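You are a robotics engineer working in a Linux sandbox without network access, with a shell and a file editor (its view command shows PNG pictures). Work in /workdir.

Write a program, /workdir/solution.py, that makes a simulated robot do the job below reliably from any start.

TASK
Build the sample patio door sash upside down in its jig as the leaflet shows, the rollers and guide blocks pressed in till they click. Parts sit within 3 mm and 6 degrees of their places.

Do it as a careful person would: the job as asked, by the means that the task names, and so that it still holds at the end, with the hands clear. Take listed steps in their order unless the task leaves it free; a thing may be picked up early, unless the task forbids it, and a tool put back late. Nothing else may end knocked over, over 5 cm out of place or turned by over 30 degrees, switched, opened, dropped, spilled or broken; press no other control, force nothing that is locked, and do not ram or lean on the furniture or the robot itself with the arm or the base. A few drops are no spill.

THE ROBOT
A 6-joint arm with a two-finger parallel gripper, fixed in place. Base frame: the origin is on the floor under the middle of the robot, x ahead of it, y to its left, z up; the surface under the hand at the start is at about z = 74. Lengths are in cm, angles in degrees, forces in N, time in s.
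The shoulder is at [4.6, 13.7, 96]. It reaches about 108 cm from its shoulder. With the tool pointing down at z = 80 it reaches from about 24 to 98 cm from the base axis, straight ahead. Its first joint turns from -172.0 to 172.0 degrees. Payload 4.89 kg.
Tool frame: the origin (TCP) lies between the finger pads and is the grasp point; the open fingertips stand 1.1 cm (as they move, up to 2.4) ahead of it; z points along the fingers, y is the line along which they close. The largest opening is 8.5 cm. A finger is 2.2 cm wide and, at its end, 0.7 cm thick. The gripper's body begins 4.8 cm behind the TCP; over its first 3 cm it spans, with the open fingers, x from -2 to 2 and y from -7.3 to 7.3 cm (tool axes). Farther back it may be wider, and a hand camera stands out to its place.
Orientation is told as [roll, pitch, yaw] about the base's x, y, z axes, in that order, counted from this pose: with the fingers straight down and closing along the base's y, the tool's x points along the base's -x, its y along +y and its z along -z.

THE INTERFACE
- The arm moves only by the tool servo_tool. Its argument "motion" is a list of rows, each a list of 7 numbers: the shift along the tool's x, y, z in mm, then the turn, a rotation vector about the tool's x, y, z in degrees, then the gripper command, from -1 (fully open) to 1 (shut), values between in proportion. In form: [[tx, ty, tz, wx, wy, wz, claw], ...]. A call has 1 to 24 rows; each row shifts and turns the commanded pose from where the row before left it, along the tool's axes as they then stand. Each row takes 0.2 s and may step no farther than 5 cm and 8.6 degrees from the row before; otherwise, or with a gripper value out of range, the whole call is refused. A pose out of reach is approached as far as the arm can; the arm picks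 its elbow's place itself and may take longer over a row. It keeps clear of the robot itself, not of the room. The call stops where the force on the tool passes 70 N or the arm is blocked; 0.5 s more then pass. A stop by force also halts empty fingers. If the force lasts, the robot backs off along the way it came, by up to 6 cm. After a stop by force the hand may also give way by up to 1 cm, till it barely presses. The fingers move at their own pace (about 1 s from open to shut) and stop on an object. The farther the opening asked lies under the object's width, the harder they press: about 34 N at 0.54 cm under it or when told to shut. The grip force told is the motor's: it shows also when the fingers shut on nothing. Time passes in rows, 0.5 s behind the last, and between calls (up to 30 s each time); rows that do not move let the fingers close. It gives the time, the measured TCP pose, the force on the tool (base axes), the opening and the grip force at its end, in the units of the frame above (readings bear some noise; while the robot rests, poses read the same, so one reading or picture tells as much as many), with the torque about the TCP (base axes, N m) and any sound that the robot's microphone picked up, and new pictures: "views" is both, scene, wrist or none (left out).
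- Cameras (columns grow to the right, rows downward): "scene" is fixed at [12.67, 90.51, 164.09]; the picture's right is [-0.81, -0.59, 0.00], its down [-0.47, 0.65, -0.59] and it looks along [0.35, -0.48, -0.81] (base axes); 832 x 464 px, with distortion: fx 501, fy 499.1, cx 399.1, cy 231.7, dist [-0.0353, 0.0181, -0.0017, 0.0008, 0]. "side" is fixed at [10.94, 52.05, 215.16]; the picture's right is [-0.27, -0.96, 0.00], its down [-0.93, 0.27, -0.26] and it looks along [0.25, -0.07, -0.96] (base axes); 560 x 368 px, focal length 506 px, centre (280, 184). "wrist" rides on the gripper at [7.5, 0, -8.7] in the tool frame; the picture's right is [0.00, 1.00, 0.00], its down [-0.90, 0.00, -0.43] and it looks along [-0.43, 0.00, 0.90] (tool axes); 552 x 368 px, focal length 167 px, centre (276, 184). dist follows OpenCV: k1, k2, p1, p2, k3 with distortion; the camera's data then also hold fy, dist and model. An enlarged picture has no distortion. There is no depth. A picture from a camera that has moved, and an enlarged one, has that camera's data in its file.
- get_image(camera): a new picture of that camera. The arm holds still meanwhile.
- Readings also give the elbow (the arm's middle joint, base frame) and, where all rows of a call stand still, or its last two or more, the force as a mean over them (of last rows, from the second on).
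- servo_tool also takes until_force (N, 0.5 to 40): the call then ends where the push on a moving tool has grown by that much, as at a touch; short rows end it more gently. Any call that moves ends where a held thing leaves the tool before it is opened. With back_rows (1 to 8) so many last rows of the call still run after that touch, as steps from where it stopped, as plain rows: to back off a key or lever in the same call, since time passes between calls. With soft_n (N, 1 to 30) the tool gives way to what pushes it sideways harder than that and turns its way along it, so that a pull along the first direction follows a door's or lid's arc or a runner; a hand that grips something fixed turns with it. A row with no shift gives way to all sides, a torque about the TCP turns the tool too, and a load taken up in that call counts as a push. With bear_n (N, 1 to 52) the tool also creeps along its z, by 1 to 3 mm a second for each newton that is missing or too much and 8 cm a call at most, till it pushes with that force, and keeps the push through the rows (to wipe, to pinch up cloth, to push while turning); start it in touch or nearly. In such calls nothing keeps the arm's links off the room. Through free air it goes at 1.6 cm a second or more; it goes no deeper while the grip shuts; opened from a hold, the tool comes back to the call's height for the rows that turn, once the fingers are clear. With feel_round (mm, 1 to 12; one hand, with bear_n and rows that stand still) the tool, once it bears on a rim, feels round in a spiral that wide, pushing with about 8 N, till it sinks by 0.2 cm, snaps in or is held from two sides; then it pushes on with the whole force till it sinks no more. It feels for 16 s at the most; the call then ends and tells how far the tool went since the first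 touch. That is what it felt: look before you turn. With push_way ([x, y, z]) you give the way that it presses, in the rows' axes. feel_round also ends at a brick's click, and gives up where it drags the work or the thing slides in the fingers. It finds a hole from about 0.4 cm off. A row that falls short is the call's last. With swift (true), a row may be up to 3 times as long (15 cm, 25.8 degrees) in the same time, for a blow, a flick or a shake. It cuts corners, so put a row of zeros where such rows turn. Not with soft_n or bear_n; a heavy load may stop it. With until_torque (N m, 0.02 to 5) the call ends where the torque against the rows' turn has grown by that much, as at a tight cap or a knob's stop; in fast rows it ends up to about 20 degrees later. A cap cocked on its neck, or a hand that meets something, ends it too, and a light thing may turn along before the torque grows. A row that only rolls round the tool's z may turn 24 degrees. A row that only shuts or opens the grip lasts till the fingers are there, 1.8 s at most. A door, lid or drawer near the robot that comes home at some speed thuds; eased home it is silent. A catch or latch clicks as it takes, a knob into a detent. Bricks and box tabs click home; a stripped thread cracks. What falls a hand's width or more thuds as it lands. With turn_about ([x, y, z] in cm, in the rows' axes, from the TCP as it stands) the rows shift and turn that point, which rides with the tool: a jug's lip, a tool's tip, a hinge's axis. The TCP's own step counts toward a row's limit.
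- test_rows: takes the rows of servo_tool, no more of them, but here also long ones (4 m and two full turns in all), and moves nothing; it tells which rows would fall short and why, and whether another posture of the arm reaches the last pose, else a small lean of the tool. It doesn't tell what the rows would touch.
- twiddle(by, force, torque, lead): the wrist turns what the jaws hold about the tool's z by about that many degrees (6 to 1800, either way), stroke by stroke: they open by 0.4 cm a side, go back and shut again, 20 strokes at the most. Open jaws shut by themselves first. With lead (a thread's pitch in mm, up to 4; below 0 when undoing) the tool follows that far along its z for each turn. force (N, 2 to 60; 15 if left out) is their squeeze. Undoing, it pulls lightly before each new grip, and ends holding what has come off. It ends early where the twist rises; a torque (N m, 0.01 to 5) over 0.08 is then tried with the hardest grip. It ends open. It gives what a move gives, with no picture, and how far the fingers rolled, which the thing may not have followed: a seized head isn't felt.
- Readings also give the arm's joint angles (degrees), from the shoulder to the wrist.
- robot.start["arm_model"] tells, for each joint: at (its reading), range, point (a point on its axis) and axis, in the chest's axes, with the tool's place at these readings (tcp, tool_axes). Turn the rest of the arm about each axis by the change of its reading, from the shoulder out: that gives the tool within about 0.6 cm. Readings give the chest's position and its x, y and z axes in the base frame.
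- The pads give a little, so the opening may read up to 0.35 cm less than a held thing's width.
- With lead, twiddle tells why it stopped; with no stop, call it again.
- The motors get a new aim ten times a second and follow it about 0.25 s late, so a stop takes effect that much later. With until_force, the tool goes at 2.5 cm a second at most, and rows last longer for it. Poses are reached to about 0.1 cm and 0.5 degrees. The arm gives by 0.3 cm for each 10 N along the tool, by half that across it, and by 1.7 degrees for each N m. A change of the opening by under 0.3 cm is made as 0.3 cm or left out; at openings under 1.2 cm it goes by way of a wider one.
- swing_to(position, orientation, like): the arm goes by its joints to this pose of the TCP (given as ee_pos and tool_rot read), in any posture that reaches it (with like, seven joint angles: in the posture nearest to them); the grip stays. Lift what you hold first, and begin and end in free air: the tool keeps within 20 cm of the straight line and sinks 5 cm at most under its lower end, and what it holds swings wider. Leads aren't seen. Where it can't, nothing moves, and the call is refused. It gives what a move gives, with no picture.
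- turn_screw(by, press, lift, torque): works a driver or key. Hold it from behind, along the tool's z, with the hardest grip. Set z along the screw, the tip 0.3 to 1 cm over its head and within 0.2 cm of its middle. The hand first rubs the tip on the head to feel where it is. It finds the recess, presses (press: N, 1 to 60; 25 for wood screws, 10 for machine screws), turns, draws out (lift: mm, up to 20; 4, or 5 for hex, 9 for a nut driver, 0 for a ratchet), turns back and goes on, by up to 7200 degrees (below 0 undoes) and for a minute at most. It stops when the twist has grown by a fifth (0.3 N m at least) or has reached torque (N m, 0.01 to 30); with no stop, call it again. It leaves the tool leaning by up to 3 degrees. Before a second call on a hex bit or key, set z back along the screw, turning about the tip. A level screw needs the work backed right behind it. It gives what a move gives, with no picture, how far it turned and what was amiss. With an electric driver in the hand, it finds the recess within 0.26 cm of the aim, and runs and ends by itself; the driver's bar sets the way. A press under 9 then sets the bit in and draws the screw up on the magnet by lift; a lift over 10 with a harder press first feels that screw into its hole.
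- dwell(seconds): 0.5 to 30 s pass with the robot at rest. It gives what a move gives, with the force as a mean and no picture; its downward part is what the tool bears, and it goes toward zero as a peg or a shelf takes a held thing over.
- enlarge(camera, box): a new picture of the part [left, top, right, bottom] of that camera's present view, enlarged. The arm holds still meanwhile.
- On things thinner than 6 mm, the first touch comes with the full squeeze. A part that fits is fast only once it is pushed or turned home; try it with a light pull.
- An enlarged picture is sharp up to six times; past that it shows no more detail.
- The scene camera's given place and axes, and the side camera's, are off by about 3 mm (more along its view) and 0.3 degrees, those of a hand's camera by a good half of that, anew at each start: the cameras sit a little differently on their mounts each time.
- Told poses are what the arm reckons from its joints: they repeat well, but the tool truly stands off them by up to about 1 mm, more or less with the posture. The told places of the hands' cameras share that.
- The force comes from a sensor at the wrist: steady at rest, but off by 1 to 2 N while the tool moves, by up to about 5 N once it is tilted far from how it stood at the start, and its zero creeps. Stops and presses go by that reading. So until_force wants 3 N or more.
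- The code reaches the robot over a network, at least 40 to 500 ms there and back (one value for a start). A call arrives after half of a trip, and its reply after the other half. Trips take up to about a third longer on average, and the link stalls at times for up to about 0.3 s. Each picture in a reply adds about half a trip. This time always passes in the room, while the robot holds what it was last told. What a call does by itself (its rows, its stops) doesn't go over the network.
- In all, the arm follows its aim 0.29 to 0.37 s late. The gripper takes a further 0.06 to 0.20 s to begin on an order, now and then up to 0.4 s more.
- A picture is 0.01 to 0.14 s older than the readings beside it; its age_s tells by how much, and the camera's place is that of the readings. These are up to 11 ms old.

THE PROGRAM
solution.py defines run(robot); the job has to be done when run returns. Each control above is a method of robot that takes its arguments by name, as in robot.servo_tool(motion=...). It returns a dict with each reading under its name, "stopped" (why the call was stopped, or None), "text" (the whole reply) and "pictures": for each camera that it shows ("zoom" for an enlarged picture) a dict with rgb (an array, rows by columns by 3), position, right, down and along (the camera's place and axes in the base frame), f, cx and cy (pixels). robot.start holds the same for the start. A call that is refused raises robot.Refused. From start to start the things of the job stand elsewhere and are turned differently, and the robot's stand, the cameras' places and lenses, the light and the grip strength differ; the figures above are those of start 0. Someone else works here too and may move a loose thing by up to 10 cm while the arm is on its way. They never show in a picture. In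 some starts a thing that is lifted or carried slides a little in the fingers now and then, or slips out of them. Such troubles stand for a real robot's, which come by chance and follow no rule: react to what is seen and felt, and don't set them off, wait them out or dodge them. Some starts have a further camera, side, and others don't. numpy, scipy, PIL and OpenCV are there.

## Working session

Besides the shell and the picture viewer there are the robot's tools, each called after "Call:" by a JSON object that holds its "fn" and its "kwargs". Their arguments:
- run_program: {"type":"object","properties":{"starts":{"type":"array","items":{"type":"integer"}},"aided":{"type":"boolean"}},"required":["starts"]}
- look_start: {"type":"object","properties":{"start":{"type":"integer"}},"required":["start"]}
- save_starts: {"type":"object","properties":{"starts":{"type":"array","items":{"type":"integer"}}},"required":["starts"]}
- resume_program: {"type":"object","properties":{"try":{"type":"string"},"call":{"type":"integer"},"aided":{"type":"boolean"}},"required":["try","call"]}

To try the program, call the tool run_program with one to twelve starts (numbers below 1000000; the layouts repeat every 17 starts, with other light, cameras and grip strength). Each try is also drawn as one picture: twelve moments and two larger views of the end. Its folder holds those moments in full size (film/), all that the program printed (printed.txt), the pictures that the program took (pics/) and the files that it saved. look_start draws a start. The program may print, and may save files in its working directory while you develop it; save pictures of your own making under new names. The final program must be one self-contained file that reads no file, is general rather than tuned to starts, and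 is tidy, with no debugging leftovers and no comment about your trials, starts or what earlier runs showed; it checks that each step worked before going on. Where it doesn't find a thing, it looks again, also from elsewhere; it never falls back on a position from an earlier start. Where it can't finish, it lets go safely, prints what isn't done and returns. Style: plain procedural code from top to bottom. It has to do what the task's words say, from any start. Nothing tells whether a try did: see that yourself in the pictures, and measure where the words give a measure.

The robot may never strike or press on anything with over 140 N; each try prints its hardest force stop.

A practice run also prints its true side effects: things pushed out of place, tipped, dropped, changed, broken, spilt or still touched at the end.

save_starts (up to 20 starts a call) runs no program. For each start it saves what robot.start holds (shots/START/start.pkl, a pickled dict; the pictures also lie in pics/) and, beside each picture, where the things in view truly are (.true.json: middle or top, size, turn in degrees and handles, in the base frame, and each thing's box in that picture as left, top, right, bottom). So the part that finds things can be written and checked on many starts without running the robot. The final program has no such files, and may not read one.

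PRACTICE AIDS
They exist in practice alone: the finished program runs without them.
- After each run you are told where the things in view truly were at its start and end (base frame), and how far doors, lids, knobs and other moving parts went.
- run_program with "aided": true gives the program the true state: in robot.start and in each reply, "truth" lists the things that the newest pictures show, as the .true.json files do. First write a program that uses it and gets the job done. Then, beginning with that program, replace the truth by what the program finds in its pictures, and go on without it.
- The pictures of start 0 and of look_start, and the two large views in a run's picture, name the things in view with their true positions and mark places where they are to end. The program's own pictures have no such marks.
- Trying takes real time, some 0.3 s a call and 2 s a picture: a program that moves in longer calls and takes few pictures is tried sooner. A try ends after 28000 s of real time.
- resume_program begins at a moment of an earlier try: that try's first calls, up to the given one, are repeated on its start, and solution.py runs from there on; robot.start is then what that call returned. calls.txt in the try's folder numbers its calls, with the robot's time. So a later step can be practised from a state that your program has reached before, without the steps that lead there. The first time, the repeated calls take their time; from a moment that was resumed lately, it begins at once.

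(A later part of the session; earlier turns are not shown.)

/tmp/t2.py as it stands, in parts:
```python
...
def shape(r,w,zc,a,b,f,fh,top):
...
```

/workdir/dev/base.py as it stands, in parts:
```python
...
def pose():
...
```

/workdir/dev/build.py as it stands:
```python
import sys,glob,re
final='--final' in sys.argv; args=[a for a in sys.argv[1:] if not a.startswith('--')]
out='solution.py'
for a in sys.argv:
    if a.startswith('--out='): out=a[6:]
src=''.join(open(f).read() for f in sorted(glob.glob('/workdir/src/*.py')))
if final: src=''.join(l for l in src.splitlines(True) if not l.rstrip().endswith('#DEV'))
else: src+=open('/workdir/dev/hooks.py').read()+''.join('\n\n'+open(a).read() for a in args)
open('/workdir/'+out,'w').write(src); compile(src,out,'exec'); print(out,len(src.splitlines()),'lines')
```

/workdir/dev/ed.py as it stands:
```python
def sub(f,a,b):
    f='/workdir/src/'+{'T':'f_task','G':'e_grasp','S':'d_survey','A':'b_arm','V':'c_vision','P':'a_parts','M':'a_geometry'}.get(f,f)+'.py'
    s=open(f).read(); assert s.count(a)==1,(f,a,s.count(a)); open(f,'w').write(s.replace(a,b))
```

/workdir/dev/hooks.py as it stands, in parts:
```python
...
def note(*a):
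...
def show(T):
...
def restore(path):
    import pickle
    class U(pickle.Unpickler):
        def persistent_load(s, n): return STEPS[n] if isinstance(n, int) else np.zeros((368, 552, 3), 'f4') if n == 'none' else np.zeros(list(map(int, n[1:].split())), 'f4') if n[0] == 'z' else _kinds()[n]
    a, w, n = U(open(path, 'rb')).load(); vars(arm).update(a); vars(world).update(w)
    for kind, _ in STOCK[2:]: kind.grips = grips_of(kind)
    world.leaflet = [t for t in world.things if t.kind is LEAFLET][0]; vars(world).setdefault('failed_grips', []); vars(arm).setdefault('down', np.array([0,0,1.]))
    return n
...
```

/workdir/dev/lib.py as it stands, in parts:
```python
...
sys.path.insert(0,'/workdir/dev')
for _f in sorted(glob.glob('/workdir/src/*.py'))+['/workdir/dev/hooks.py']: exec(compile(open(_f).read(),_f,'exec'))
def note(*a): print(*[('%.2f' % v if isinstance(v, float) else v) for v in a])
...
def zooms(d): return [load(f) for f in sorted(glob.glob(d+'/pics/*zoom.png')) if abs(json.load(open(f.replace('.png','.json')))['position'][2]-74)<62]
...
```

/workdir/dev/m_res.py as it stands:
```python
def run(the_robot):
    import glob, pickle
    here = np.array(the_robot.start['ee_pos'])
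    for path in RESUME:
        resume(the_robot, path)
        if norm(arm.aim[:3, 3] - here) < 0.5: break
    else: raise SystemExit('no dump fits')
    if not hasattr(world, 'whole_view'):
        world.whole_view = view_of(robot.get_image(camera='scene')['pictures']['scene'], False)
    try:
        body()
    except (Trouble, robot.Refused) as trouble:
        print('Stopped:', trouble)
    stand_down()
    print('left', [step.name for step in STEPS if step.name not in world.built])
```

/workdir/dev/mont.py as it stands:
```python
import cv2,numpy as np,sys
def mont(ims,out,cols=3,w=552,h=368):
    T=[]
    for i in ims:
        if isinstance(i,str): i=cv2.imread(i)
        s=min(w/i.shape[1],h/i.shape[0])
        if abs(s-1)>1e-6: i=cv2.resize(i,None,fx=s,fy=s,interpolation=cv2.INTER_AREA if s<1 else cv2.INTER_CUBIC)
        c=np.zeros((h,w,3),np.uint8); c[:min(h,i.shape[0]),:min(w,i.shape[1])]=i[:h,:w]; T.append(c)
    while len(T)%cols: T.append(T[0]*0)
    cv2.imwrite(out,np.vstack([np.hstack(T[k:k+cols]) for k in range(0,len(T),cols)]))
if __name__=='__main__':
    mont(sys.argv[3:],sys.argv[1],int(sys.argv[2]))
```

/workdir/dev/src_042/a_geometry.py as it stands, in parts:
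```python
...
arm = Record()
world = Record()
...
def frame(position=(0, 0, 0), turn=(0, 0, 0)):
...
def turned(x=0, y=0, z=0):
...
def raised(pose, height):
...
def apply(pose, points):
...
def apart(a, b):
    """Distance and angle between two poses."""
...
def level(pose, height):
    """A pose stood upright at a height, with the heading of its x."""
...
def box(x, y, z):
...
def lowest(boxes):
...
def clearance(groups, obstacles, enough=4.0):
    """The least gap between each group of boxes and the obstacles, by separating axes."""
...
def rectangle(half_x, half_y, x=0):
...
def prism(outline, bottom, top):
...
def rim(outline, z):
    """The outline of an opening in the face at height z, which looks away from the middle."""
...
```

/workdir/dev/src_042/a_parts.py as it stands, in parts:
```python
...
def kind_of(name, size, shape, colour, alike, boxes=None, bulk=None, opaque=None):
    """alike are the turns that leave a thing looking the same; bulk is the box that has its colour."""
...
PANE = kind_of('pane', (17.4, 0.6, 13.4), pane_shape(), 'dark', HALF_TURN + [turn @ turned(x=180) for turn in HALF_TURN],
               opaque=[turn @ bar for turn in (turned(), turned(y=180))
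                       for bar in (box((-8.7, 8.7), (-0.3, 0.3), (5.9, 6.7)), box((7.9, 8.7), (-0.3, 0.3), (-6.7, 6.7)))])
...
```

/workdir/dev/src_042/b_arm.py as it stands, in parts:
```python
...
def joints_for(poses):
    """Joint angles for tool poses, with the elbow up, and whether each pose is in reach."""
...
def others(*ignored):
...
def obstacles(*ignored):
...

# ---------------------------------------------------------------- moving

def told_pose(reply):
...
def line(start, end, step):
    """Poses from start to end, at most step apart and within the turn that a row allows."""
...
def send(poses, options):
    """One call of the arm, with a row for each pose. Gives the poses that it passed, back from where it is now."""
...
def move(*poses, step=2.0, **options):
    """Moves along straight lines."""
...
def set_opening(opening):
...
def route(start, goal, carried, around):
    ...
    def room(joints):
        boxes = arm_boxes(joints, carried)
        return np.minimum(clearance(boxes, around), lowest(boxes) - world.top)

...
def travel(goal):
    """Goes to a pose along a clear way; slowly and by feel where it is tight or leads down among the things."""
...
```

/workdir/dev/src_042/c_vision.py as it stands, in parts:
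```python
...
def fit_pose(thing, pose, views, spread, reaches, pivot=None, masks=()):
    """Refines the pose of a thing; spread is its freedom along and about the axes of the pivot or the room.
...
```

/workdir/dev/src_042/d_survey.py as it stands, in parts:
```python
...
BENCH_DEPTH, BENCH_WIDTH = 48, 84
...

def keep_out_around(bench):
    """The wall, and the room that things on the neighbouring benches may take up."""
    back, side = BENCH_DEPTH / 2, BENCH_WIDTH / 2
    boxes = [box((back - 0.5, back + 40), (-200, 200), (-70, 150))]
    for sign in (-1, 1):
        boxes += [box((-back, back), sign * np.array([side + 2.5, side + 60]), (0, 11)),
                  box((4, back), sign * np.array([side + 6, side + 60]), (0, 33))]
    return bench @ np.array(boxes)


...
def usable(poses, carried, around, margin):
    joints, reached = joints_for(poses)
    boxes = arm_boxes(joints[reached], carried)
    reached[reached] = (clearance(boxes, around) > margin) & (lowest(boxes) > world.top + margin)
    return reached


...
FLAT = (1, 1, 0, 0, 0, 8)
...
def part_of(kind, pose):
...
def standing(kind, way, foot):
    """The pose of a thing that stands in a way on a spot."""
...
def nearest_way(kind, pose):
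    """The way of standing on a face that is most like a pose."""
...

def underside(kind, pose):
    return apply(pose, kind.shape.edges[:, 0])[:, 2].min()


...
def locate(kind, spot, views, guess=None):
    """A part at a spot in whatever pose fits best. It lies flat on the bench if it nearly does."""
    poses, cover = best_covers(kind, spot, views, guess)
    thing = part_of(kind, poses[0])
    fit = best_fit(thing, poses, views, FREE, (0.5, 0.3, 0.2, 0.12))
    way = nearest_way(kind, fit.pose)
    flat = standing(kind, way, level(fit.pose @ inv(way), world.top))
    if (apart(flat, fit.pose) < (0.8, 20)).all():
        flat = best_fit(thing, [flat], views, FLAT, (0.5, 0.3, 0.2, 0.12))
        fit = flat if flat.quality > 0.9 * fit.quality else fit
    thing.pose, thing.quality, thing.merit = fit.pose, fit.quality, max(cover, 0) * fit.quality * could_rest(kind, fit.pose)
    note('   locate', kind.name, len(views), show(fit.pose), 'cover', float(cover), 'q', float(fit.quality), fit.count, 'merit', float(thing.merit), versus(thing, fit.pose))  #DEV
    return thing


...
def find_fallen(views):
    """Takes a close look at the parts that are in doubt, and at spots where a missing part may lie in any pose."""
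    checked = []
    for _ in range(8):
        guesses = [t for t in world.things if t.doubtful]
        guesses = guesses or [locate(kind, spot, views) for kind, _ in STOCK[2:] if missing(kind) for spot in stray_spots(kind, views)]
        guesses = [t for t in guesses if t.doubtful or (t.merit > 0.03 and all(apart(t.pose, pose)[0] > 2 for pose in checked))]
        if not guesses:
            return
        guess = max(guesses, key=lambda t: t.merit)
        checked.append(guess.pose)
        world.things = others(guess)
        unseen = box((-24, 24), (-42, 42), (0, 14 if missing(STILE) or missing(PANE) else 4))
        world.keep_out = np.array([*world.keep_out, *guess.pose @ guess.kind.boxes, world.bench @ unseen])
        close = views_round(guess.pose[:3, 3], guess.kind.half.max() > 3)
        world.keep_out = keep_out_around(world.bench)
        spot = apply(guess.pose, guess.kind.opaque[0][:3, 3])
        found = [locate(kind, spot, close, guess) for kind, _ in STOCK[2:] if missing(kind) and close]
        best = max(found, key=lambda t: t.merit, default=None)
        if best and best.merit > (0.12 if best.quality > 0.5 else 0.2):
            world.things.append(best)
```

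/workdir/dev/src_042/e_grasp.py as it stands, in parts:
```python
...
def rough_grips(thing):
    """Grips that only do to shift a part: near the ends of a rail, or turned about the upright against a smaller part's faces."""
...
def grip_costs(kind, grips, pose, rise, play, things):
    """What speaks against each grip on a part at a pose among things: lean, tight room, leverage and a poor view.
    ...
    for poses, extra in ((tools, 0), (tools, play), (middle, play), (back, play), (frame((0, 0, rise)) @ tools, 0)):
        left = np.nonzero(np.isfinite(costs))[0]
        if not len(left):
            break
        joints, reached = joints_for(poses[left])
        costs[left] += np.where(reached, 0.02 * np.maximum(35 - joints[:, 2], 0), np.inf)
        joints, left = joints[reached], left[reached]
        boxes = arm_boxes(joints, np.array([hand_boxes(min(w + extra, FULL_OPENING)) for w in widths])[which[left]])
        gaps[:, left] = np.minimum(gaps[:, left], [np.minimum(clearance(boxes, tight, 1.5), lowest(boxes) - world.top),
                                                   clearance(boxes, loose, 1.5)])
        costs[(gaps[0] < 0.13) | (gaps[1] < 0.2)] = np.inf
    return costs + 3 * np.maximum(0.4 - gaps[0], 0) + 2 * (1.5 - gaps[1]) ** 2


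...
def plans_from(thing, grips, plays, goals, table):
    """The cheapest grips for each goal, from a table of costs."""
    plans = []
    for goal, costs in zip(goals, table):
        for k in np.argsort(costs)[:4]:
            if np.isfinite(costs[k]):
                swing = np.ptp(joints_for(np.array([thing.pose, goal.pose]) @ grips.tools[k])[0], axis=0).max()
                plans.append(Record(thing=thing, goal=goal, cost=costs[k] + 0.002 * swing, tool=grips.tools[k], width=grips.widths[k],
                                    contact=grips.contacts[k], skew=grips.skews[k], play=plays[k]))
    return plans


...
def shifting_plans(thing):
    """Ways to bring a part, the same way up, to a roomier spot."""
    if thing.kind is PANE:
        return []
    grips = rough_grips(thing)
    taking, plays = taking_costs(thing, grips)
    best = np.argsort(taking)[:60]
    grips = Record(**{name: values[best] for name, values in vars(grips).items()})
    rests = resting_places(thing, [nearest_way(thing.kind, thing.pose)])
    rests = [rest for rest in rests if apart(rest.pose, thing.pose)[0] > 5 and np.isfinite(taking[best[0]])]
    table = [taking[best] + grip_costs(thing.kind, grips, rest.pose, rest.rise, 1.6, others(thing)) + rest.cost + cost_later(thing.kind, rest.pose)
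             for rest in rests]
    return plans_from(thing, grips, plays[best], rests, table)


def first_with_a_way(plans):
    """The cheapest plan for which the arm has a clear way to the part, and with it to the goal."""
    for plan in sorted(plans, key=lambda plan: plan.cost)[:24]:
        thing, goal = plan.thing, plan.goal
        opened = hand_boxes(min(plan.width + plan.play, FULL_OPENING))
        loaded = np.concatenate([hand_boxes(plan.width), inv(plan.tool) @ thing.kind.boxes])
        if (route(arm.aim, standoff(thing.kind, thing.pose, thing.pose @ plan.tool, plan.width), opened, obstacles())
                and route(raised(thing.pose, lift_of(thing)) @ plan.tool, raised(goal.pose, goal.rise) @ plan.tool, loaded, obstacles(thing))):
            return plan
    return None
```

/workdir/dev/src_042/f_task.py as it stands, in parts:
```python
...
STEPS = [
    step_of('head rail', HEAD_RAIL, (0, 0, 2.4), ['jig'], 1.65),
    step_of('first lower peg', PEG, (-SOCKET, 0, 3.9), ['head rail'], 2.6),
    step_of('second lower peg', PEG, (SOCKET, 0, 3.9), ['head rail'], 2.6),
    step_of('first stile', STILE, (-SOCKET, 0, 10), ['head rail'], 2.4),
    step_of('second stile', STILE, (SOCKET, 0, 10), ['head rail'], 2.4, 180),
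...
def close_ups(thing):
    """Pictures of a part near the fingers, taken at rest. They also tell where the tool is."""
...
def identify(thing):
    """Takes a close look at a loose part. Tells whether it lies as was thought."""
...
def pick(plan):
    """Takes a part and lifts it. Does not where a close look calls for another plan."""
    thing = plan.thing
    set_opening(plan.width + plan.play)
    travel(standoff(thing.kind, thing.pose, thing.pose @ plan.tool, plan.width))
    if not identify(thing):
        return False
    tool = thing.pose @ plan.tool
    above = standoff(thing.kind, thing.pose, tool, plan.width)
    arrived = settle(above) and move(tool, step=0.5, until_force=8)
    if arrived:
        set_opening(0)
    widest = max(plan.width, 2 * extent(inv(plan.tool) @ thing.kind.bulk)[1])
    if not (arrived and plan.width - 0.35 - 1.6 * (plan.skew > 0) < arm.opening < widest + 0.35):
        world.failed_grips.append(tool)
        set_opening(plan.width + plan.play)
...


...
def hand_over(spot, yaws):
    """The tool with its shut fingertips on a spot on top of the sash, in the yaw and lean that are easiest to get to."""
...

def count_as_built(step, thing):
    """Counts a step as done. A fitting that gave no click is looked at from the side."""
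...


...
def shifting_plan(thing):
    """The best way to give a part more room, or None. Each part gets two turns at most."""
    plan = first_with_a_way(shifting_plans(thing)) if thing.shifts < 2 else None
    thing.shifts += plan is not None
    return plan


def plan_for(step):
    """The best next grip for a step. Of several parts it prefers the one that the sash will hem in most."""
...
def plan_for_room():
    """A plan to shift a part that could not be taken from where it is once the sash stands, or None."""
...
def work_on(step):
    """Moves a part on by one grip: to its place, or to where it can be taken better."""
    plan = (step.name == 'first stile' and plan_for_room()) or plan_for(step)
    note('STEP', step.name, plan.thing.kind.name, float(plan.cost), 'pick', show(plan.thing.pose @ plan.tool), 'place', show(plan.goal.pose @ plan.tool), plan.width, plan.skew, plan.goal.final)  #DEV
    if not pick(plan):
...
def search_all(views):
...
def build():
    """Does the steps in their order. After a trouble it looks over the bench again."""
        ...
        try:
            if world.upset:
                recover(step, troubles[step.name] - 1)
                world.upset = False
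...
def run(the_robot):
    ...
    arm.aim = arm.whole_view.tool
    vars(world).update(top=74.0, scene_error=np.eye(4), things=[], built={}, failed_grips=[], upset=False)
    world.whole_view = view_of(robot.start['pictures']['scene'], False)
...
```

View /tmp/a.png

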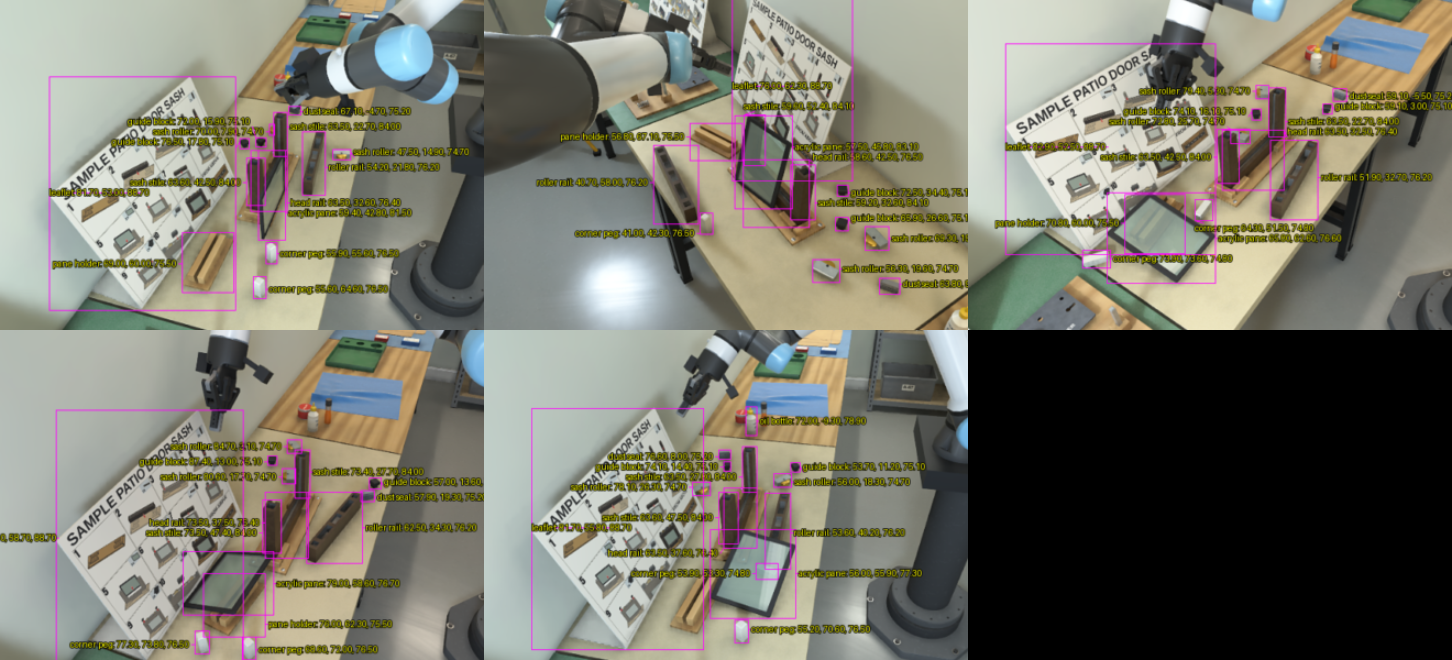

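```bash
cd /workdir && cat > /tmp/b.py <<'EOF'
exec(open('/workdir/dev/lib.py').read())
BENCH = kind_of('bench', (48, 84, 0), prism(rectangle(24, 42), -0.01, 0), 'beige', [turned()])
BENCH.shape.edges=BENCH.shape.edges[4:8]
for d in sorted(glob.glob('/workdir/runs/04[23]_start*'))[::2]:
    f=sorted(glob.glob(d+'/s_*.pkl'))[0]; restore(f); arm.load=None
    vs=zooms(d)[:8]
    b=Record(kind=BENCH,pose=world.bench)
    fit=fit_pose(b,world.bench,vs,(1,1,0,0,0,1),(1.5,1,0.5,0.3))
    print(d[14:], np.round((world.bench-world.jig.pose)[:2,3],1), show(frame(-world.jig.pose[:3,3])@fit.pose), round(fit.quality,2), fit.count)
EOF
time python3 /tmp/b.py
```

```text
042_start100 [ 2.6 -0.5] [ 3.13 -0.    0.  ] [ 0.   0.  -0.9] 0.47 406
042_start102 [2.6 0.5] [2.99 0.26 0.  ] [0. 0. 0.] 0.58 492
042_start104 [3.5 0.5] [3.02 0.28 0.  ] [ 0.   0.  -0.1] 0.57 471
042_start94 [1.5 0.4] [0.79 0.38 0.  ] [0.  0.  0.1] 0.52 455
042_start96 [2.6 0.5] [3.02 0.31 0.  ] [0. 0. 0.] 0.55 439
042_start98 [ 3.5 -0.6] [3.1  0.08 0.  ] [ 0.   0.  -0.9] 0.48 414
043_start0 [3.4 0.4] [3.07 0.35 0.  ] [ 0.   0.  -0.1] 0.56 469
043_start2 [ 2.5 -0.6] [3.02 0.28 0.  ] [0.  0.  0.1] 0.56 539
043_start4 [3.5 0.4] [3.01 0.34 0.  ] [0. 0. 0.] 0.62 465
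043_start6 [ 2.5 -0.5] [3.03 0.24 0.  ] [0. 0. 0.] 0.6 458
043_start8 [ 3.6 -1.6] [ 3.02 -0.78  0.  ] [ 0.  0. -0.] 0.51 425
real	0m27.585s
user	0m26.617s
sys	0m0.600s
```

```bash
cd /workdir && cat > /tmp/b.py <<'EOF'
exec(open('/workdir/dev/lib.py').read())
BENCH = kind_of('bench', (48, 84, 0), rim(rectangle(24, 42), 1e-3), 'beige', [turned()])
for d in sorted(glob.glob('/workdir/runs/04[12]_start*')):
    f=sorted(glob.glob(d+'/s_*.pkl'))[0]; restore(f); arm.load=None
    vs=zooms(d)[:8]
    b=Record(kind=BENCH,pose=world.bench)
    fits=[fit_pose(b,world.bench@frame((x,0,0)),vs,(1,1,0,0,0,.3),(1,0.5,0.3)) for x in (-1.5,0,1.5)]
    fit=max(fits,key=lambda f:f.evidence)
    print(d[14:], np.round((world.bench-world.jig.pose)[:2,3],1), show(frame(-world.jig.pose[:3,3])@fit.pose), round(fit.quality,2), fit.count, [round(f.evidence) for f in fits])
EOF
time python3 /tmp/b.py
```

```text
041_start81 [2.5 0.6] [3.04 0.28 0.  ] [ 0.  0. -0.] 0.59 439 [74, 128, 44]
041_start82 [1.6 0.4] [3.01 0.22 0.  ] [ 0.  0. -0.] 0.71 608 [121, 91, 248]
041_start83 [1.6 0.4] [3.03 0.29 0.  ] [0. 0. 0.] 0.61 536 [57, 67, 169]
041_start84 [2.6 0.3] [3.03 0.23 0.  ] [0.  0.  0.1] 0.63 492 [93, 161, 41]
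041_start85 [ 2.4 -1.7] [ 3.06 -0.92  0.  ] [0.  0.  0.1] 0.63 497 [89, 162, 36]
041_start86 [2.5 0.4] [3.02 0.3  0.  ] [0. 0. 0.] 0.66 513 [107, 185, 35]
041_start87 [3.6 0.5] [3.   0.28 0.  ] [0. 0. 0.] 0.57 422 [97, 113, 58]
041_start88 [ 3.5 -0.6] [3.13 0.01 0.  ] [ 0.   0.  -0.9] 0.55 415 [99, 105, 83]
041_start89 [ 3.6 -0.5] [3.07 0.34 0.  ] [ 0.  0. -0.] 0.6 456 [120, 139, 27]
041_start90 [2.5 0.4] [3.03 0.33 0.  ] [0. 0. 0.] 0.6 485 [99, 147, 37]
041_start91 [ 3.5 -0.5] [3.14 0.02 0.  ] [ 0.   0.  -0.8] 0.46 428 [55, 70, 45]
041_start92 [3.5 0.5] [3.03 0.25 0.  ] [ 0.   0.  -0.1] 0.61 440 [76, 135, 52]
042_start100 [ 2.6 -0.5] [3.12 0.   0.  ] [ 0.   0.  -0.8] 0.47 404 [58, 71, 10]
042_start101 [2.4 0.4] [3.04 0.29 0.  ] [ 0.  0. -0.] 0.65 504 [108, 179, 47]
042_start102 [2.6 0.5] [2.99 0.26 0.  ] [0. 0. 0.] 0.58 492 [87, 139, 25]
042_start103 [ 2.4 -1.5] [ 2.99 -0.8   0.  ] [ 0.   0.  -0.1] 0.56 517 [51, 135, -24]
042_start104 [3.5 0.5] [3.02 0.28 0.  ] [ 0.   0.  -0.1] 0.57 472 [65, 127, 10]
042_start93 [2.5 1.4] [3.04 0.8  0.  ] [ 0.  0. -0.] 0.57 427 [101, 114, 50]
042_start94 [1.5 0.4] [3.04 0.38 0.  ] [0.  0.  0.1] 0.67 617 [92, 100, 227]
042_start95 [1.6 0.4] [3.03 0.24 0.  ] [0. 0. 0.] 0.66 593 [98, 96, 213]
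042_start96 [2.6 0.5] [3.03 0.31 0.  ] [0. 0. 0.] 0.55 439 [67, 111, 41]
042_start97 [2.5 0.5] [2.98 0.27 0.  ] [ 0.   0.  -0.1] 0.61 463 [105, 141, 57]
042_start98 [ 3.5 -0.6] [2.49 0.09 0.  ] [ 0.   0.  -0.9] 0.45 407 [62, 56, 37]
042_start99 [3.5 0.5] [3.1 0.3 0. ] [0.  0.  0.1] 0.6 450 [109, 133, 98]
real	1m9.507s
user	1m4.259s
sys	0m1.562s
```

```bash
cd /workdir && cat > /tmp/e1.py <<'EOF'
exec(open('/workdir/dev/ed.py').read())
sub('A', """# ---------------------------------------------------------------- moving
""", """def off_bench(boxes):
    \"\"\"How far groups of boxes are from the bench. Only for a fallen pane may they come down between it and the robot's stand.\"\"\"
    if not world.by_edge:
        return lowest(boxes) - world.top
    return clearance(boxes, np.array([world.bench @ box((-BENCH_DEPTH / 2 - 0.6, 60), (-200, 200), (-74, 0)),
                                      box((-16, 21), (-24, 19), (0, 84))]))


# ---------------------------------------------------------------- moving
""")
sub('A', "np.minimum(clearance(boxes, around), lowest(boxes) - world.top)", "np.minimum(clearance(boxes, around), off_bench(boxes))")
sub('S', "(lowest(boxes) > world.top + margin)", "(off_bench(boxes) > margin)")
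sub('G', "clearance(boxes, tight, 1.5), lowest(boxes) - world.top)", "clearance(boxes, tight, 1.5), off_bench(boxes))")
sub('S', """def keep_out_around(bench):""", """def refine_bench(views):
    bench = part_of(kind_of('bench', (BENCH_DEPTH, BENCH_WIDTH, 0), rim(rectangle(BENCH_DEPTH / 2, BENCH_WIDTH / 2), 0.01), 'beige', []), None)
    fits = [fit_pose(bench, world.bench @ frame((x, 0, 0)), views, (1, 1, 0, 0, 0, 0.1), (1, 0.5, 0.3)) for x in (-1.5, 0, 1.5)]
    return max(fits, key=lambda fit: fit.evidence).pose


def keep_out_around(bench):""")
sub('T', """    world.keep_out = keep_out_around(world.bench)
    search_all(views)""", """    world.bench = refine_bench(views)
    world.keep_out = keep_out_around(world.bench)
    search_all(views)""")
sub('S', """def underside(kind, pose):""", """def settled(kind, pose):
    \"\"\"The pose on the bench that is most like a pose.\"\"\"
    way = nearest_way(kind, pose)
    return standing(kind, way, level(pose @ inv(way), world.top))


def underside(kind, pose):""")
sub('S', """    way = nearest_way(kind, fit.pose)
    flat = standing(kind, way, level(fit.pose @ inv(way), world.top))
""", """    flat = settled(kind, fit.pose)
""")
sub('G', """    if thing.kind is PANE:
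        return []
    grips = rough_grips(thing)""", """    grips = rough_grips(thing)""")
sub('G', """def first_with_a_way(plans):""", """def sliding_plans(pane):
    \"\"\"Ways to slide a pane that lies on its face: off what is under it, and after that part way over the bench's edge.\"\"\"
    start, plans = settled(PANE, pane.pose), []
    propped = (apart(start, pane.pose) > (0.6, 4)).any()
    depth = apply(inv(world.bench), start[:3, 3])[0] + BENCH_DEPTH / 2
    for inset, side in itertools.product((8, 11, 14) if propped else (2.3,), range(-20, 21, 2)) if abs(start[2, 1]) > 0.5 else ():
        shift = world.bench[:3, :3] @ [inset - depth, side, 0]
        passed = np.array([frame(part) @ start @ PANE.boxes * [1, 10, 1, 1] for part in np.linspace(0, shift, 12)])
        gaps = np.array([clearance(passed, [obstacle]) for obstacle in obstacles(pane)])
        if gaps[:, -1].min() > 0.5 and (gaps > np.minimum(gaps[:, :1], 0.5) - 0.1).all():
            goal = frame(shift) @ start
            taking = 0 if propped else (PANE.grips.costs + grip_costs(PANE, PANE.grips, goal, 3, 2, others(pane))).min()
            plans.append(Record(thing=pane, slide=shift, cost=taking + 0.15 * norm(shift) - 0.5 * gaps[:, -1].min()))
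    return [plan for plan in plans if np.isfinite(plan.cost)]


def first_with_a_way(plans):""")
sub('G', "contact=grips.contacts[k], skew=grips.skews[k], play=plays[k]))", "contact=grips.contacts[k], skew=grips.skews[k], play=plays[k], slide=None))")
sub('T', """    plan = first_with_a_way(shifting_plans(thing)) if thing.shifts < 2 else None
""", """    if thing.kind is PANE:
        return min(sliding_plans(thing), key=lambda plan: plan.cost, default=None) if world.by_edge else None
    plan = first_with_a_way(shifting_plans(thing)) if thing.shifts < 2 else None
""")
sub('T', '''"""The best way to give a part more room, or None. Each part gets two turns at most."""''', '''"""The best way to bring a part to where it can be taken better, or None. A part is lifted twice at most for that."""''')
sub('T', """    if not identify(thing):
        return False""", """    if not (thing.kind is PANE and world.by_edge or identify(thing)):
        return False""")
sub('T', """def count_as_built(step, thing):""", """def slide(pane, shift):
    \"\"\"Bears on the middle of a lying pane with the shut fingertips, slides it along and looks where it has got to.\"\"\"
    top = hand_over(frame(pane.pose[:3, 3] + [0, 0, PANE.half[1]]), (0, 90, 180, 270))
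    set_opening(0)
    travel(raised(top, 3.5))
    move(raised(top, -1), step=0.2, until_force=4)
    strokes = int(norm(shift) / 11) + 1
    for _ in range(strokes):
        send(line(arm.aim, frame(shift / strokes) @ arm.aim, 0.5), dict(bear_n=6))
        arm.aim = arm.told
    move(raised(arm.aim, 1), raised(arm.aim, 12))
    pane.pose = frame(shift) @ settled(PANE, pane.pose)
    pane.pose = fit_pose(pane, pane.pose, close_ups(pane), FLAT, (2, 1, 0.5)).pose
    identify(pane)


def count_as_built(step, thing):""")
sub('T', """    note('STEP', step.name,""", """    if plan.slide is not None:
        note('SLIDE', show(plan.thing.pose), plan.slide, float(plan.cost))  #DEV
        return slide(plan.thing, plan.slide)
    note('STEP', step.name,""")
sub('T', """        try:
            if world.upset:""", """        world.by_edge = step.kind is PANE and troubles[step.name] > 0
        try:
            if world.upset:""")
sub('T', "failed_grips=[], upset=False)", "failed_grips=[], upset=False, by_edge=False)")
s=open('/workdir/dev/hooks.py').read()
s=s.replace("vars(world).setdefault('failed_grips', []);","vars(world).setdefault('failed_grips', []); vars(world).setdefault('by_edge', False);")
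open('/workdir/dev/hooks.py','w').write(s)
EOF
python3 /tmp/e1.py; cat > dev/t15.py <<'EOF'
exec(open('/workdir/dev/lib.py').read())
import time
for s,n in ((0,178),(1,170),(3,165),(4,173),(2,183),(8,175),(9,183)):
    restore(f'/workdir/runs/043_start{s}/s_{n}.pkl'); world.by_edge=True
    world.bench[0,3]=world.jig.pose[0,3]+3.03
    for k in range(3):
        t0=time.process_time()
        try: pl=plan_for(STEPS[5])
        except Trouble as e: print(s,e); break
        if pl.slide is not None:
            print(s,'slide',pl.slide,round(pl.cost,1),round(time.process_time()-t0,1)); pl.thing.pose=frame(pl.slide)@settled(PANE,pl.thing.pose)
        else:
            print(s,pl.thing.kind.name,round(pl.cost,1),'pick',show(pl.thing.pose@pl.tool),joints_for(pl.thing.pose@pl.tool)[0][0].round(),'place',show(pl.goal.pose@pl.tool),pl.goal.final,round(time.process_time()-t0,1))
            if pl.thing.kind is PANE: break
            pl.thing.pose=pl.goal.pose
EOF
python3 dev/t15.py
```

```text
Traceback (most recent call last):
  File "/workdir/dev/t15.py", line 8, in <module>
    try: pl=plan_for(STEPS[5])
            ~~~~~~~~^^^^^^^^^^
  File "/workdir/src/f_task.py", line 362, in plan_for
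    best = best or shifting_plan(parts[k])
                   ~~~~~~~~~~~~~^^^^^^^^^^
  File "/workdir/src/f_task.py", line 338, in shifting_plan
    return min(sliding_plans(thing), key=lambda plan: plan.cost, default=None) if world.by_edge else None
               ~~~~~~~~~~~~~^^^^^^^
  File "/workdir/src/e_grasp.py", line 213, in sliding_plans
    gaps = np.array([clearance(passed, [obstacle]) for obstacle in obstacles(pane)])
                     ~~~~~~~~~^^^^^^^^^^^^^^^^^^^^
  File "/workdir/src/a_geometry.py", line 83, in clearance
    for obstacle, half in zip(obstacles, extent(obstacles)):
                                         ~~~~~~^^^^^^^^^^^
  File "/workdir/src/a_geometry.py", line 71, in extent
    return np.abs(boxes[..., :3, 0]) + np.abs(boxes[..., :3, 1]) + np.abs(boxes[..., :3, 2])
                  ~~~~~^^^^^^^^^^^^
TypeError: list indices must be integers or slices, not tuple
```

```bash
cd /workdir && sed -i 's/clearance(passed, \[obstacle\])/clearance(passed, obstacle[None])/' src/e_grasp.py && python3 dev/t15.py
```

```text
0 slide [-7.37  0.    0.  ] 9.2 0.3
0 pane 11.7 pick [33.7  67.04 74.29] [ 90.    0.  116.5] [ 70.  83.  78. 251. 134.  90.] place [58.66 41.85 90.09] [180.  -30.   89.7] True 0.3
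1 slide [-6.27  0.    0.  ] 9.0 0.3
1 pane 11.7 pick [33.62 71.5  74.3 ] [ 90.    0.  118.8] [ 71.  85.  71. 245. 132.  90.] place [58.48 46.88 90.1 ] [180.  -30.   89.7] True 0.4
3 slide [-5.92  0.    0.  ] 8.9 0.2
3 pane 10.7 pick [48.47 56.37 74.24] [90.   0.  92.5] [ 58.  84.  75. 248. 146.  90.] place [73.62 32.65 90.21] [180.   0.  90.] True 0.3
4 slide [-10.98   0.     0.  ] 9.7 0.2
4 pane 11.0 pick [38.52 66.42 74.31] [ 90.    0.  107.6] [ 68.  84.  71. 246. 140.  90.] place [63.53 37.24 90.24] [180.  -15.   89.7] True 0.6
2 slide [-12.28   2.     0.  ] -0.1 0.2
2 slide [-8.7  0.   0. ] 10.6 0.2
2 pane 25.9 pick [36.48 63.81 74.24] [ 90.    0.  108.7] [ 69.  83.  78. 251. 140.  90.] place [70.84 59.84 91.84] [180.  -15.  100.1] False 1.4
8 pane 10.4 pick [71.76 59.84 79.34] [-109.9   -3.7 -108.4] [ 47.  79.  48. 175. 150. -55.] place [73.38 38.32 91.65] [180.  -15.  -90.2] True 0.4
9 roller rail 8.9 pick [53.62 40.18 77.37] [180.    0.  -88.5] [ 28.  35. 103. 138.  90. -64.] place [65.5   6.   77.37] [180.   0. -60.] False 0.6
9 slide [-5.58  2.    0.  ] -0.5 0.2
9 slide [-5.7  0.   0. ] 8.9 0.3
```

```bash
cd /workdir && cat > /tmp/e1.py <<'EOF'
exec(open('/workdir/dev/ed.py').read())
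sub('T', """        world.by_edge = step.kind is PANE and troubles[step.name] > 0
""", "")
sub('T', """    plan = (step.name == 'first stile' and plan_for_room()) or plan_for(step)
""", """    world.by_edge = step.kind is PANE and any(thing.kind is PANE and abs(thing.pose[2, 1]) > 0.1 for thing in world.things)
    plan = (step.name == 'first stile' and plan_for_room()) or plan_for(step)
""")
EOF
python3 /tmp/e1.py; cat > dev/m_one.py <<'EOF'
RESUME=['/workdir/runs/043_start%d/s_%d.pkl'%a for a in ((0,178),(1,170),(3,165),(4,173),(2,183),(8,175),(9,183),(6,180),(7,166))]
def body():
    world.bench[0,3]=world.jig.pose[0,3]+3.03; world.keep_out = keep_out_around(world.bench)
    n=len(world.built)
    global steps_left
    old=steps_left
    steps_left=lambda: old() if len(world.built)==n else []
    build()
EOF
python3 dev/build.py dev/m_res.py dev/m_one.py
```

```text
solution.py 2036 lines
```

Call:
{"fn": "resume_program", "kwargs": {"try": "043_start3", "call": 165, "aided": true}}

```text
start 3: the program ran to its end; ended at 397 s after 34 calls; force stops 0; side effects: none; picture: runs/044_start3/film.png
truly, at the start (base frame, cm): head rail middle [58.8, 56.7, 75.6], turned 114.0 degrees; corner peg middle [70.7, 63.6, 76.5], turned -122.0 degrees; corner peg middle [71.5, 55.5, 76.5], turned 103.0 degrees; corner peg middle [83.6, 52.6, 76.5], turned -9.0 degrees; corner peg middle [53.5, 39.1, 76.5], turned -105.0 degrees; sash stile middle [68.5, 8.3, 80.0], turned 175.0 degrees; sash stile middle [69.9, 14.2, 80.0], turned -145.0 degrees; acrylic pane middle [78.6, 62.2, 81.5], turned -89.0 degrees; roller rail middle [60.2, 30.4, 76.2], turned -81.0 degrees; dust seal middle [91.7, 24.9, 75.2], turned -89.0 degrees; sash roller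 middle [68.9, -2.2, 74.7], turned -1.0 degrees; guide block middle [68.0, 21.8, 75.1], turned -170.0 degrees; sash roller middle [81.0, 12.1, 74.7], turned -113.0 degrees; guide block middle [59.9, 16.0, 75.1], turned -91.0 degrees
truly, at the end (base frame, cm): head rail middle [73.5, 32.5, 76.4], turned 90.0 degrees; corner peg middle [70.7, 63.6, 76.5], turned -122.0 degrees; corner peg middle [73.6, 42.5, 77.9], turned 90.0 degrees; corner peg middle [83.6, 52.6, 76.5], turned -9.0 degrees; corner peg middle [73.5, 22.7, 77.9], turned 180.0 degrees; sash stile middle [73.5, 22.7, 84.0], turned 89.0 degrees; sash stile middle [73.6, 42.4, 84.0], turned -90.0 degrees; acrylic pane middle [73.5, 32.5, 83.9], turned -90.0 degrees; roller rail middle [60.2, 30.4, 76.2], turned -81.0 degrees; dust seal middle [91.7, 24.9, 75.2], turned -89.0 degrees; sash roller middle [68.9, -2.2, 74.7], turned -1.0 degrees; guide block middle [68.0, 21.8, 75.1], turned -170.0 degrees; sash roller middle [81.0, 12.1, 74.7], turned -113.0 degrees; guide block middle [59.9, 16.0, 75.1], turned -91.0 degrees; leaflet middle [93.0, 52.7, 88.7], turned -89.0 degrees; pane holder middle [78.9, 62.2, 75.5], turned -89.0 degrees
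left ['first upper peg', 'second upper peg', 'roller rail', 'first roller', 'second roller', 'first guide block', 'second guide block', 'dust seal']
```

```bash
cd /workdir && sed -e 's/  */ /g' runs/044_start3/o.txt | cut -c1-200 | head -34
```

```text
[6] SLIDE [60.76 56.65 74.24] [90. 0. 92.5] [-5.92 0. 0. ] 8.94
[6] servo 1 [0.26 0.4 ] t304.8 [61.26, 5.87, 111.3] [7.3, -25.4, -1.9] F[-0.6, -0.9, 0.2] w0.0 
[6] servo 12 [0.12 0.4 ] t308.0 [63.23, 40.48, 90.45] [3.9, -3.4, -0.8] F[-0.3, 0.0, 0.3] w0.0 
[6] servo 7 {'until_force': 12} [0.12 0.28] t317.3 [60.67, 56.61, 80.4] [0.0, 0.1, -0.2] F[0.4, -0.7, 0.8] w0.0 
[6] servo 23 {'until_force': 4} [0.12 0.28] t322.1 [60.65, 56.62, 76.94] [0.0, 0.1, -0.2] F[0.2, 0.0, 1.5] w0.0 stopped in row 21: the force on the tool changed by as much as was asked; the commanded 
[6] servo 12 {'bear_n': 6} [0.09 0.25] t325.3 [54.88, 56.58, 76.92] [0.0, 0.0, -0.2] F[2.0, -1.1, 5.3] w0.0 
[6] servo 7 [0.24 0.1 ] t327.4 [54.75, 56.59, 88.72] [0.0, 0.1, -0.2] F[-0.2, -0.6, 0.9] w0.0 
[6] servo 3 [0.24 0.14] t328.8 [54.76, 56.59, 88.71] [0.0, 0.1, -0.3] F[0.2, 0.4, 0.7] w0.0 
[6] servo 3 [0.08 0.23] t330.4 [54.77, 56.6, 88.67] [0.0, 0.1, -0.1] F[-0.5, -0.5, 1.5] w0.0 
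[6] look pane [55.01 56.62 74.24] [90. 0. 94.8] [79.] 0.66 221 shift [0.02 0.01] ERR [ 0.01 0.02 -0.06] yaw 94.8/-85.0 tilt 90.0/90
[6] DUMP 175 pane
[7] STEP pane pane 10.74 pick [48.66 56.09 74.24] [90. 0. 94.8] place [73.62 32.65 90.21] [180. 0. 90.] 0.60 0.00 True
[7] servo 1 [0.08 0.06] t332.6 [54.73, 56.66, 88.7] [0.0, 0.1, -0.1] F[-0.4, -0.9, 0.8] w2.6 
[7] servo 6 {'until_force': 12} [0.11 0.3 ] t337.6 [58.64, 64.99, 84.45] [15.3, -30.7, -17.2] F[-0.6, -1.0, 0.4] w2.6 
[7] servo 5 [0.08 0.3 ] t339.3 [55.5, 67.6, 85.03] [50.3, -38.0, -50.0] F[-1.3, -0.9, 0.2] w2.6 
[7] servo 13 {'until_force': 12} [0.09 0.44] t351.6 [43.04, 55.55, 74.2] [90.3, 0.0, -84.9] F[-0.9, -1.9, -0.8] w2.6 
[7] servo 3 [0.07 0.62] t353.0 [43.04, 55.56, 74.22] [90.5, 0.1, -84.9] F[-1.1, -2.1, -0.6] w2.6 
[7] servo 12 {'until_force': 8} [0.05 0.25] t356.2 [48.64, 56.05, 74.25] [90.1, -0.1, -85.0] F[-1.0, -2.1, -0.8] w2.6 
[7] servo 1 [0.06 0.25] t357.8 [48.64, 56.04, 74.26] [90.1, -0.1, -85.0] F[-1.2, -2.0, -0.5] w0.59 
[7] servo 4 [0.06 0.21] t359.4 [48.62, 56.06, 77.2] [90.0, -0.1, -85.0] F[-1.1, -2.3, -1.9] w0.59 
[7] servo 24 [0.16 0.52] t365.3 [77.71, 46.34, 105.75] [21.5, -5.2, -80.7] F[-0.3, -0.9, -1.0] w0.59 
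[7] servo 11 [0.13 0.19] t368.2 [73.57, 32.68, 105.13] [0.1, 0.1, -90.1] F[-0.4, -0.6, -0.9] w0.59 
[7] servo 3 [0.13 0.25] t369.6 [73.57, 32.69, 105.12] [0.1, 0.1, -90.2] F[0.0, -0.4, -0.3] w0.59 
[10] scene calibration [-0.12 -0.02 -0.02 0.2 0.01 -0.11] 0.80 874
[10] alt 0.72 0.73 [0.03 0.07] ERR [ 0.04 0.03 -0.05] yaw 90.0/-90.0 tilt 0.2/0
[10] hold pane [-0.02 0.03 -0.01] [-0.13 -0.21 -0.2 ] 0.72 222 ERR [ 0.03 0.03 -0.02] yaw 90.0/-90.0 tilt 0.2/0 prior ERR [-0.01 0.08 -0.03] ya
[10] base stile [-0.01 0. 0. ] 0.00 0.76 16 ERR [ 0.1 0.06 -0.06] yaw 89.8/90.0 tilt 0.0/0
[10] base stile [ 0. -0.01 0. ] 0.00 0.87 18 ERR [ 0.03 0.13 -0.06] yaw -90.3/-90.0 tilt 0.0/0
[10] servo 1 [0.13 0.25] t373.6 [73.54, 32.55, 104.47] [0.1, 0.2, -90.2] F[0.6, -0.2, -0.3] w0.59 
[10] servo 3 [0.14 0.35] t375.0 [73.53, 32.54, 103.82] [0.0, 0.1, -90.0] F[0.2, -0.3, -0.6] w0.59 
[10] servo 12 {'until_force': 5} [0.11 0.35] t378.1 [73.57, 32.55, 102.38] [0.0, 0.1, -90.0] F[-0.3, -0.2, -0.7] w0.59 
[10] ENTRY pane 0.62
[10] servo 5 {'until_force': 5} [0.11 0.35] t379.9 [73.55, 32.57, 101.23] [0.0, 0.1, -90.0] F[0.2, -0.1, -0.6] w0.59 
[12] scene calibration [-0.1 -0.02 0.01 0.2 0. -0.08] 0.79 898
```

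Call:
{"fn": "resume_program", "kwargs": {"try": "043_start0", "call": 178, "aided": true}}

```text
start 0: the program ran to its end; ended at 467 s after 34 calls; force stops 0; side effects: none; picture: runs/045_start0/film.png
truly, at the start (base frame, cm): head rail middle [46.0, 69.7, 75.6], turned -92.0 degrees; corner peg middle [51.1, 71.7, 76.5], turned 2.0 degrees; corner peg middle [50.3, 53.8, 76.5], turned 32.0 degrees; corner peg middle [41.0, 56.9, 76.5], turned -129.0 degrees; corner peg middle [64.7, 80.7, 76.5], turned 114.0 degrees; sash stile middle [62.5, 19.0, 80.0], turned -43.0 degrees; sash stile middle [67.4, 34.1, 80.0], turned 73.0 degrees; acrylic pane middle [57.2, 67.4, 81.5], turned -90.0 degrees; roller rail middle [43.3, 39.2, 76.2], turned -97.0 degrees; dust seal middle [43.3, 3.6, 75.2], turned -63.0 degrees; sash roller middle [48.5, 21.9, 74.7], turned -135.0 degrees; guide block middle [64.1, 24.6, 75.1], turned 112.0 degrees; sash roller middle [78.2, 35.8, 74.7], turned -90.0 degrees; guide block middle [49.2, 15.1, 75.1], turned 136.0 degrees; oil bottle middle [67.0, -4.3, 78.9], turned -90.0 degrees; track brush middle [63.7, -10.3, 78.3], turned -90.0 degrees
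truly, at the end (base frame, cm): head rail middle [58.5, 42.5, 76.4], turned -90.0 degrees; corner peg middle [53.9, 80.9, 76.5], turned -159.0 degrees; corner peg middle [58.6, 52.4, 77.9], turned 0.0 degrees; corner peg middle [58.5, 32.6, 77.9], turned -180.0 degrees; corner peg middle [64.7, 80.7, 76.5], turned 114.0 degrees; sash stile middle [58.6, 52.4, 84.0], turned -90.0 degrees; sash stile middle [58.5, 32.6, 84.0], turned 90.0 degrees; acrylic pane middle [58.5, 42.4, 83.9], turned -90.0 degrees; roller rail middle [43.3, 39.2, 76.2], turned -97.0 degrees; dust seal middle [43.3, 3.6, 75.2], turned -63.0 degrees; sash roller middle [48.5, 21.9, 74.7], turned -135.0 degrees; guide block middle [64.1, 24.6, 75.1], turned 112.0 degrees; sash roller middle [76.6, 26.5, 74.7], turned -91.0 degrees; guide block middle [49.2, 15.1, 75.1], turned 136.0 degrees; leaflet middle [76.4, 61.9, 88.7], turned -90.0 degrees; pane holder middle [57.4, 67.4, 75.5], turned -90.0 degrees
left ['first upper peg', 'second upper peg', 'roller rail', 'first roller', 'second roller', 'first guide block', 'second guide block', 'dust seal']
```

Call:
{"fn": "resume_program", "kwargs": {"try": "043_start2", "call": 183, "aided": true}}

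```text
start 2: the program ran to its end; ended at 559 s after 92 calls; force stops 1, the hardest at 70 N; side effects: none; picture: runs/046_start2/film.png
truly, at the start (base frame, cm): head rail middle [49.1, 61.5, 75.6], turned -95.0 degrees; corner peg middle [55.2, 72.3, 76.5], turned 9.0 degrees; corner peg middle [54.3, 58.7, 76.5], turned 31.0 degrees; corner peg middle [63.0, 56.3, 76.5], turned 113.0 degrees; corner peg middle [72.2, 71.6, 76.5], turned -40.0 degrees; sash stile middle [53.8, 13.1, 80.0], turned -12.0 degrees; sash stile middle [71.7, 31.4, 80.0], turned -172.0 degrees; acrylic pane middle [70.4, 60.0, 81.5], turned -80.0 degrees; roller rail middle [51.9, 32.7, 76.2], turned -81.0 degrees; dust seal middle [59.1, -5.5, 75.2], turned -7.0 degrees; sash roller middle [79.4, 5.3, 74.7], turned 124.0 degrees; guide block middle [59.1, 3.0, 75.1], turned -162.0 degrees; sash roller middle [72.8, 25.7, 74.7], turned 7.0 degrees; guide block middle [74.1, 16.1, 75.1], turned -135.0 degrees
truly, at the end (base frame, cm): head rail middle [63.5, 32.5, 76.4], turned -90.0 degrees; corner peg middle [63.5, 42.5, 77.9], turned 0.0 degrees; corner peg middle [63.5, 22.7, 77.9], turned 0.0 degrees; corner peg middle [64.3, 51.5, 74.8], turned -82.0 degrees; corner peg middle [73.9, 73.6, 74.8], turned -35.0 degrees; sash stile middle [63.5, 42.5, 84.0], turned -90.0 degrees; sash stile middle [63.5, 22.7, 84.0], turned 90.0 degrees; acrylic pane middle [63.5, 32.6, 83.9], turned -90.0 degrees; roller rail middle [51.9, 32.7, 76.2], turned -81.0 degrees; dust seal middle [59.1, -5.5, 75.2], turned -7.0 degrees; sash roller middle [79.4, 5.3, 74.7], turned 124.0 degrees; guide block middle [59.1, 3.0, 75.1], turned -162.0 degrees; sash roller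 middle [72.8, 25.7, 74.7], turned 7.0 degrees; guide block middle [74.1, 16.1, 75.1], turned -135.0 degrees; leaflet middle [82.9, 52.5, 88.7], turned -90.0 degrees; pane holder middle [70.9, 60.0, 75.5], turned -81.0 degrees
At the pane: the pane is not where it was.
left ['first upper peg', 'second upper peg', 'roller rail', 'first roller', 'second roller', 'first guide block', 'second guide block', 'dust seal']
```

Call:
{"fn": "resume_program", "kwargs": {"try": "043_start8", "call": 175, "aided": true}}

```text
start 8: the program ran to its end; ended at 454 s after 30 calls; force stops 0; side effects: none; picture: runs/047_start8/film.png
truly, at the start (base frame, cm): head rail middle [64.2, 58.8, 75.6], turned -91.0 degrees; corner peg middle [68.6, 72.0, 76.5], turned -116.0 degrees; corner peg middle [56.0, 59.4, 76.5], turned -29.0 degrees; corner peg middle [81.2, 48.8, 76.5], turned -17.0 degrees; corner peg middle [77.3, 73.8, 76.5], turned 136.0 degrees; sash stile middle [86.1, 25.0, 80.0], turned 151.0 degrees; sash stile middle [74.9, 9.8, 80.0], turned -147.0 degrees; acrylic pane middle [75.8, 62.3, 81.5], turned -99.0 degrees; roller rail middle [62.5, 34.3, 76.2], turned -103.0 degrees; dust seal middle [57.9, 19.3, 75.2], turned -143.0 degrees; sash roller middle [84.7, 3.1, 74.7], turned 137.0 degrees; guide block middle [87.4, 13.0, 75.1], turned 103.0 degrees; sash roller middle [80.6, 17.7, 74.7], turned 109.0 degrees; guide block middle [57.0, 13.6, 75.1], turned -40.0 degrees
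truly, at the end (base frame, cm): head rail middle [73.4, 37.6, 76.4], turned -90.0 degrees; corner peg middle [68.6, 72.0, 76.5], turned -116.0 degrees; corner peg middle [73.5, 47.5, 77.9], turned -90.0 degrees; corner peg middle [73.4, 27.7, 77.9], turned 0.0 degrees; corner peg middle [77.3, 73.8, 76.5], turned 136.0 degrees; sash stile middle [73.5, 47.5, 84.0], turned -90.0 degrees; sash stile middle [73.4, 27.7, 84.0], turned 90.0 degrees; acrylic pane middle [73.4, 37.7, 83.9], turned -90.0 degrees; roller rail middle [62.5, 34.3, 76.2], turned -103.0 degrees; dust seal middle [57.9, 19.3, 75.2], turned -143.0 degrees; sash roller middle [84.7, 3.1, 74.7], turned 137.0 degrees; guide block middle [87.4, 13.0, 75.1], turned 103.0 degrees; sash roller middle [80.6, 17.7, 74.7], turned 109.0 degrees; guide block middle [57.0, 13.6, 75.1], turned -40.0 degrees; leaflet middle [92.1, 58.7, 88.7], turned -91.0 degrees; pane holder middle [76.0, 62.3, 75.5], turned -99.0 degrees
left ['first upper peg', 'second upper peg', 'roller rail', 'first roller', 'second roller', 'first guide block', 'second guide block', 'dust seal']
```

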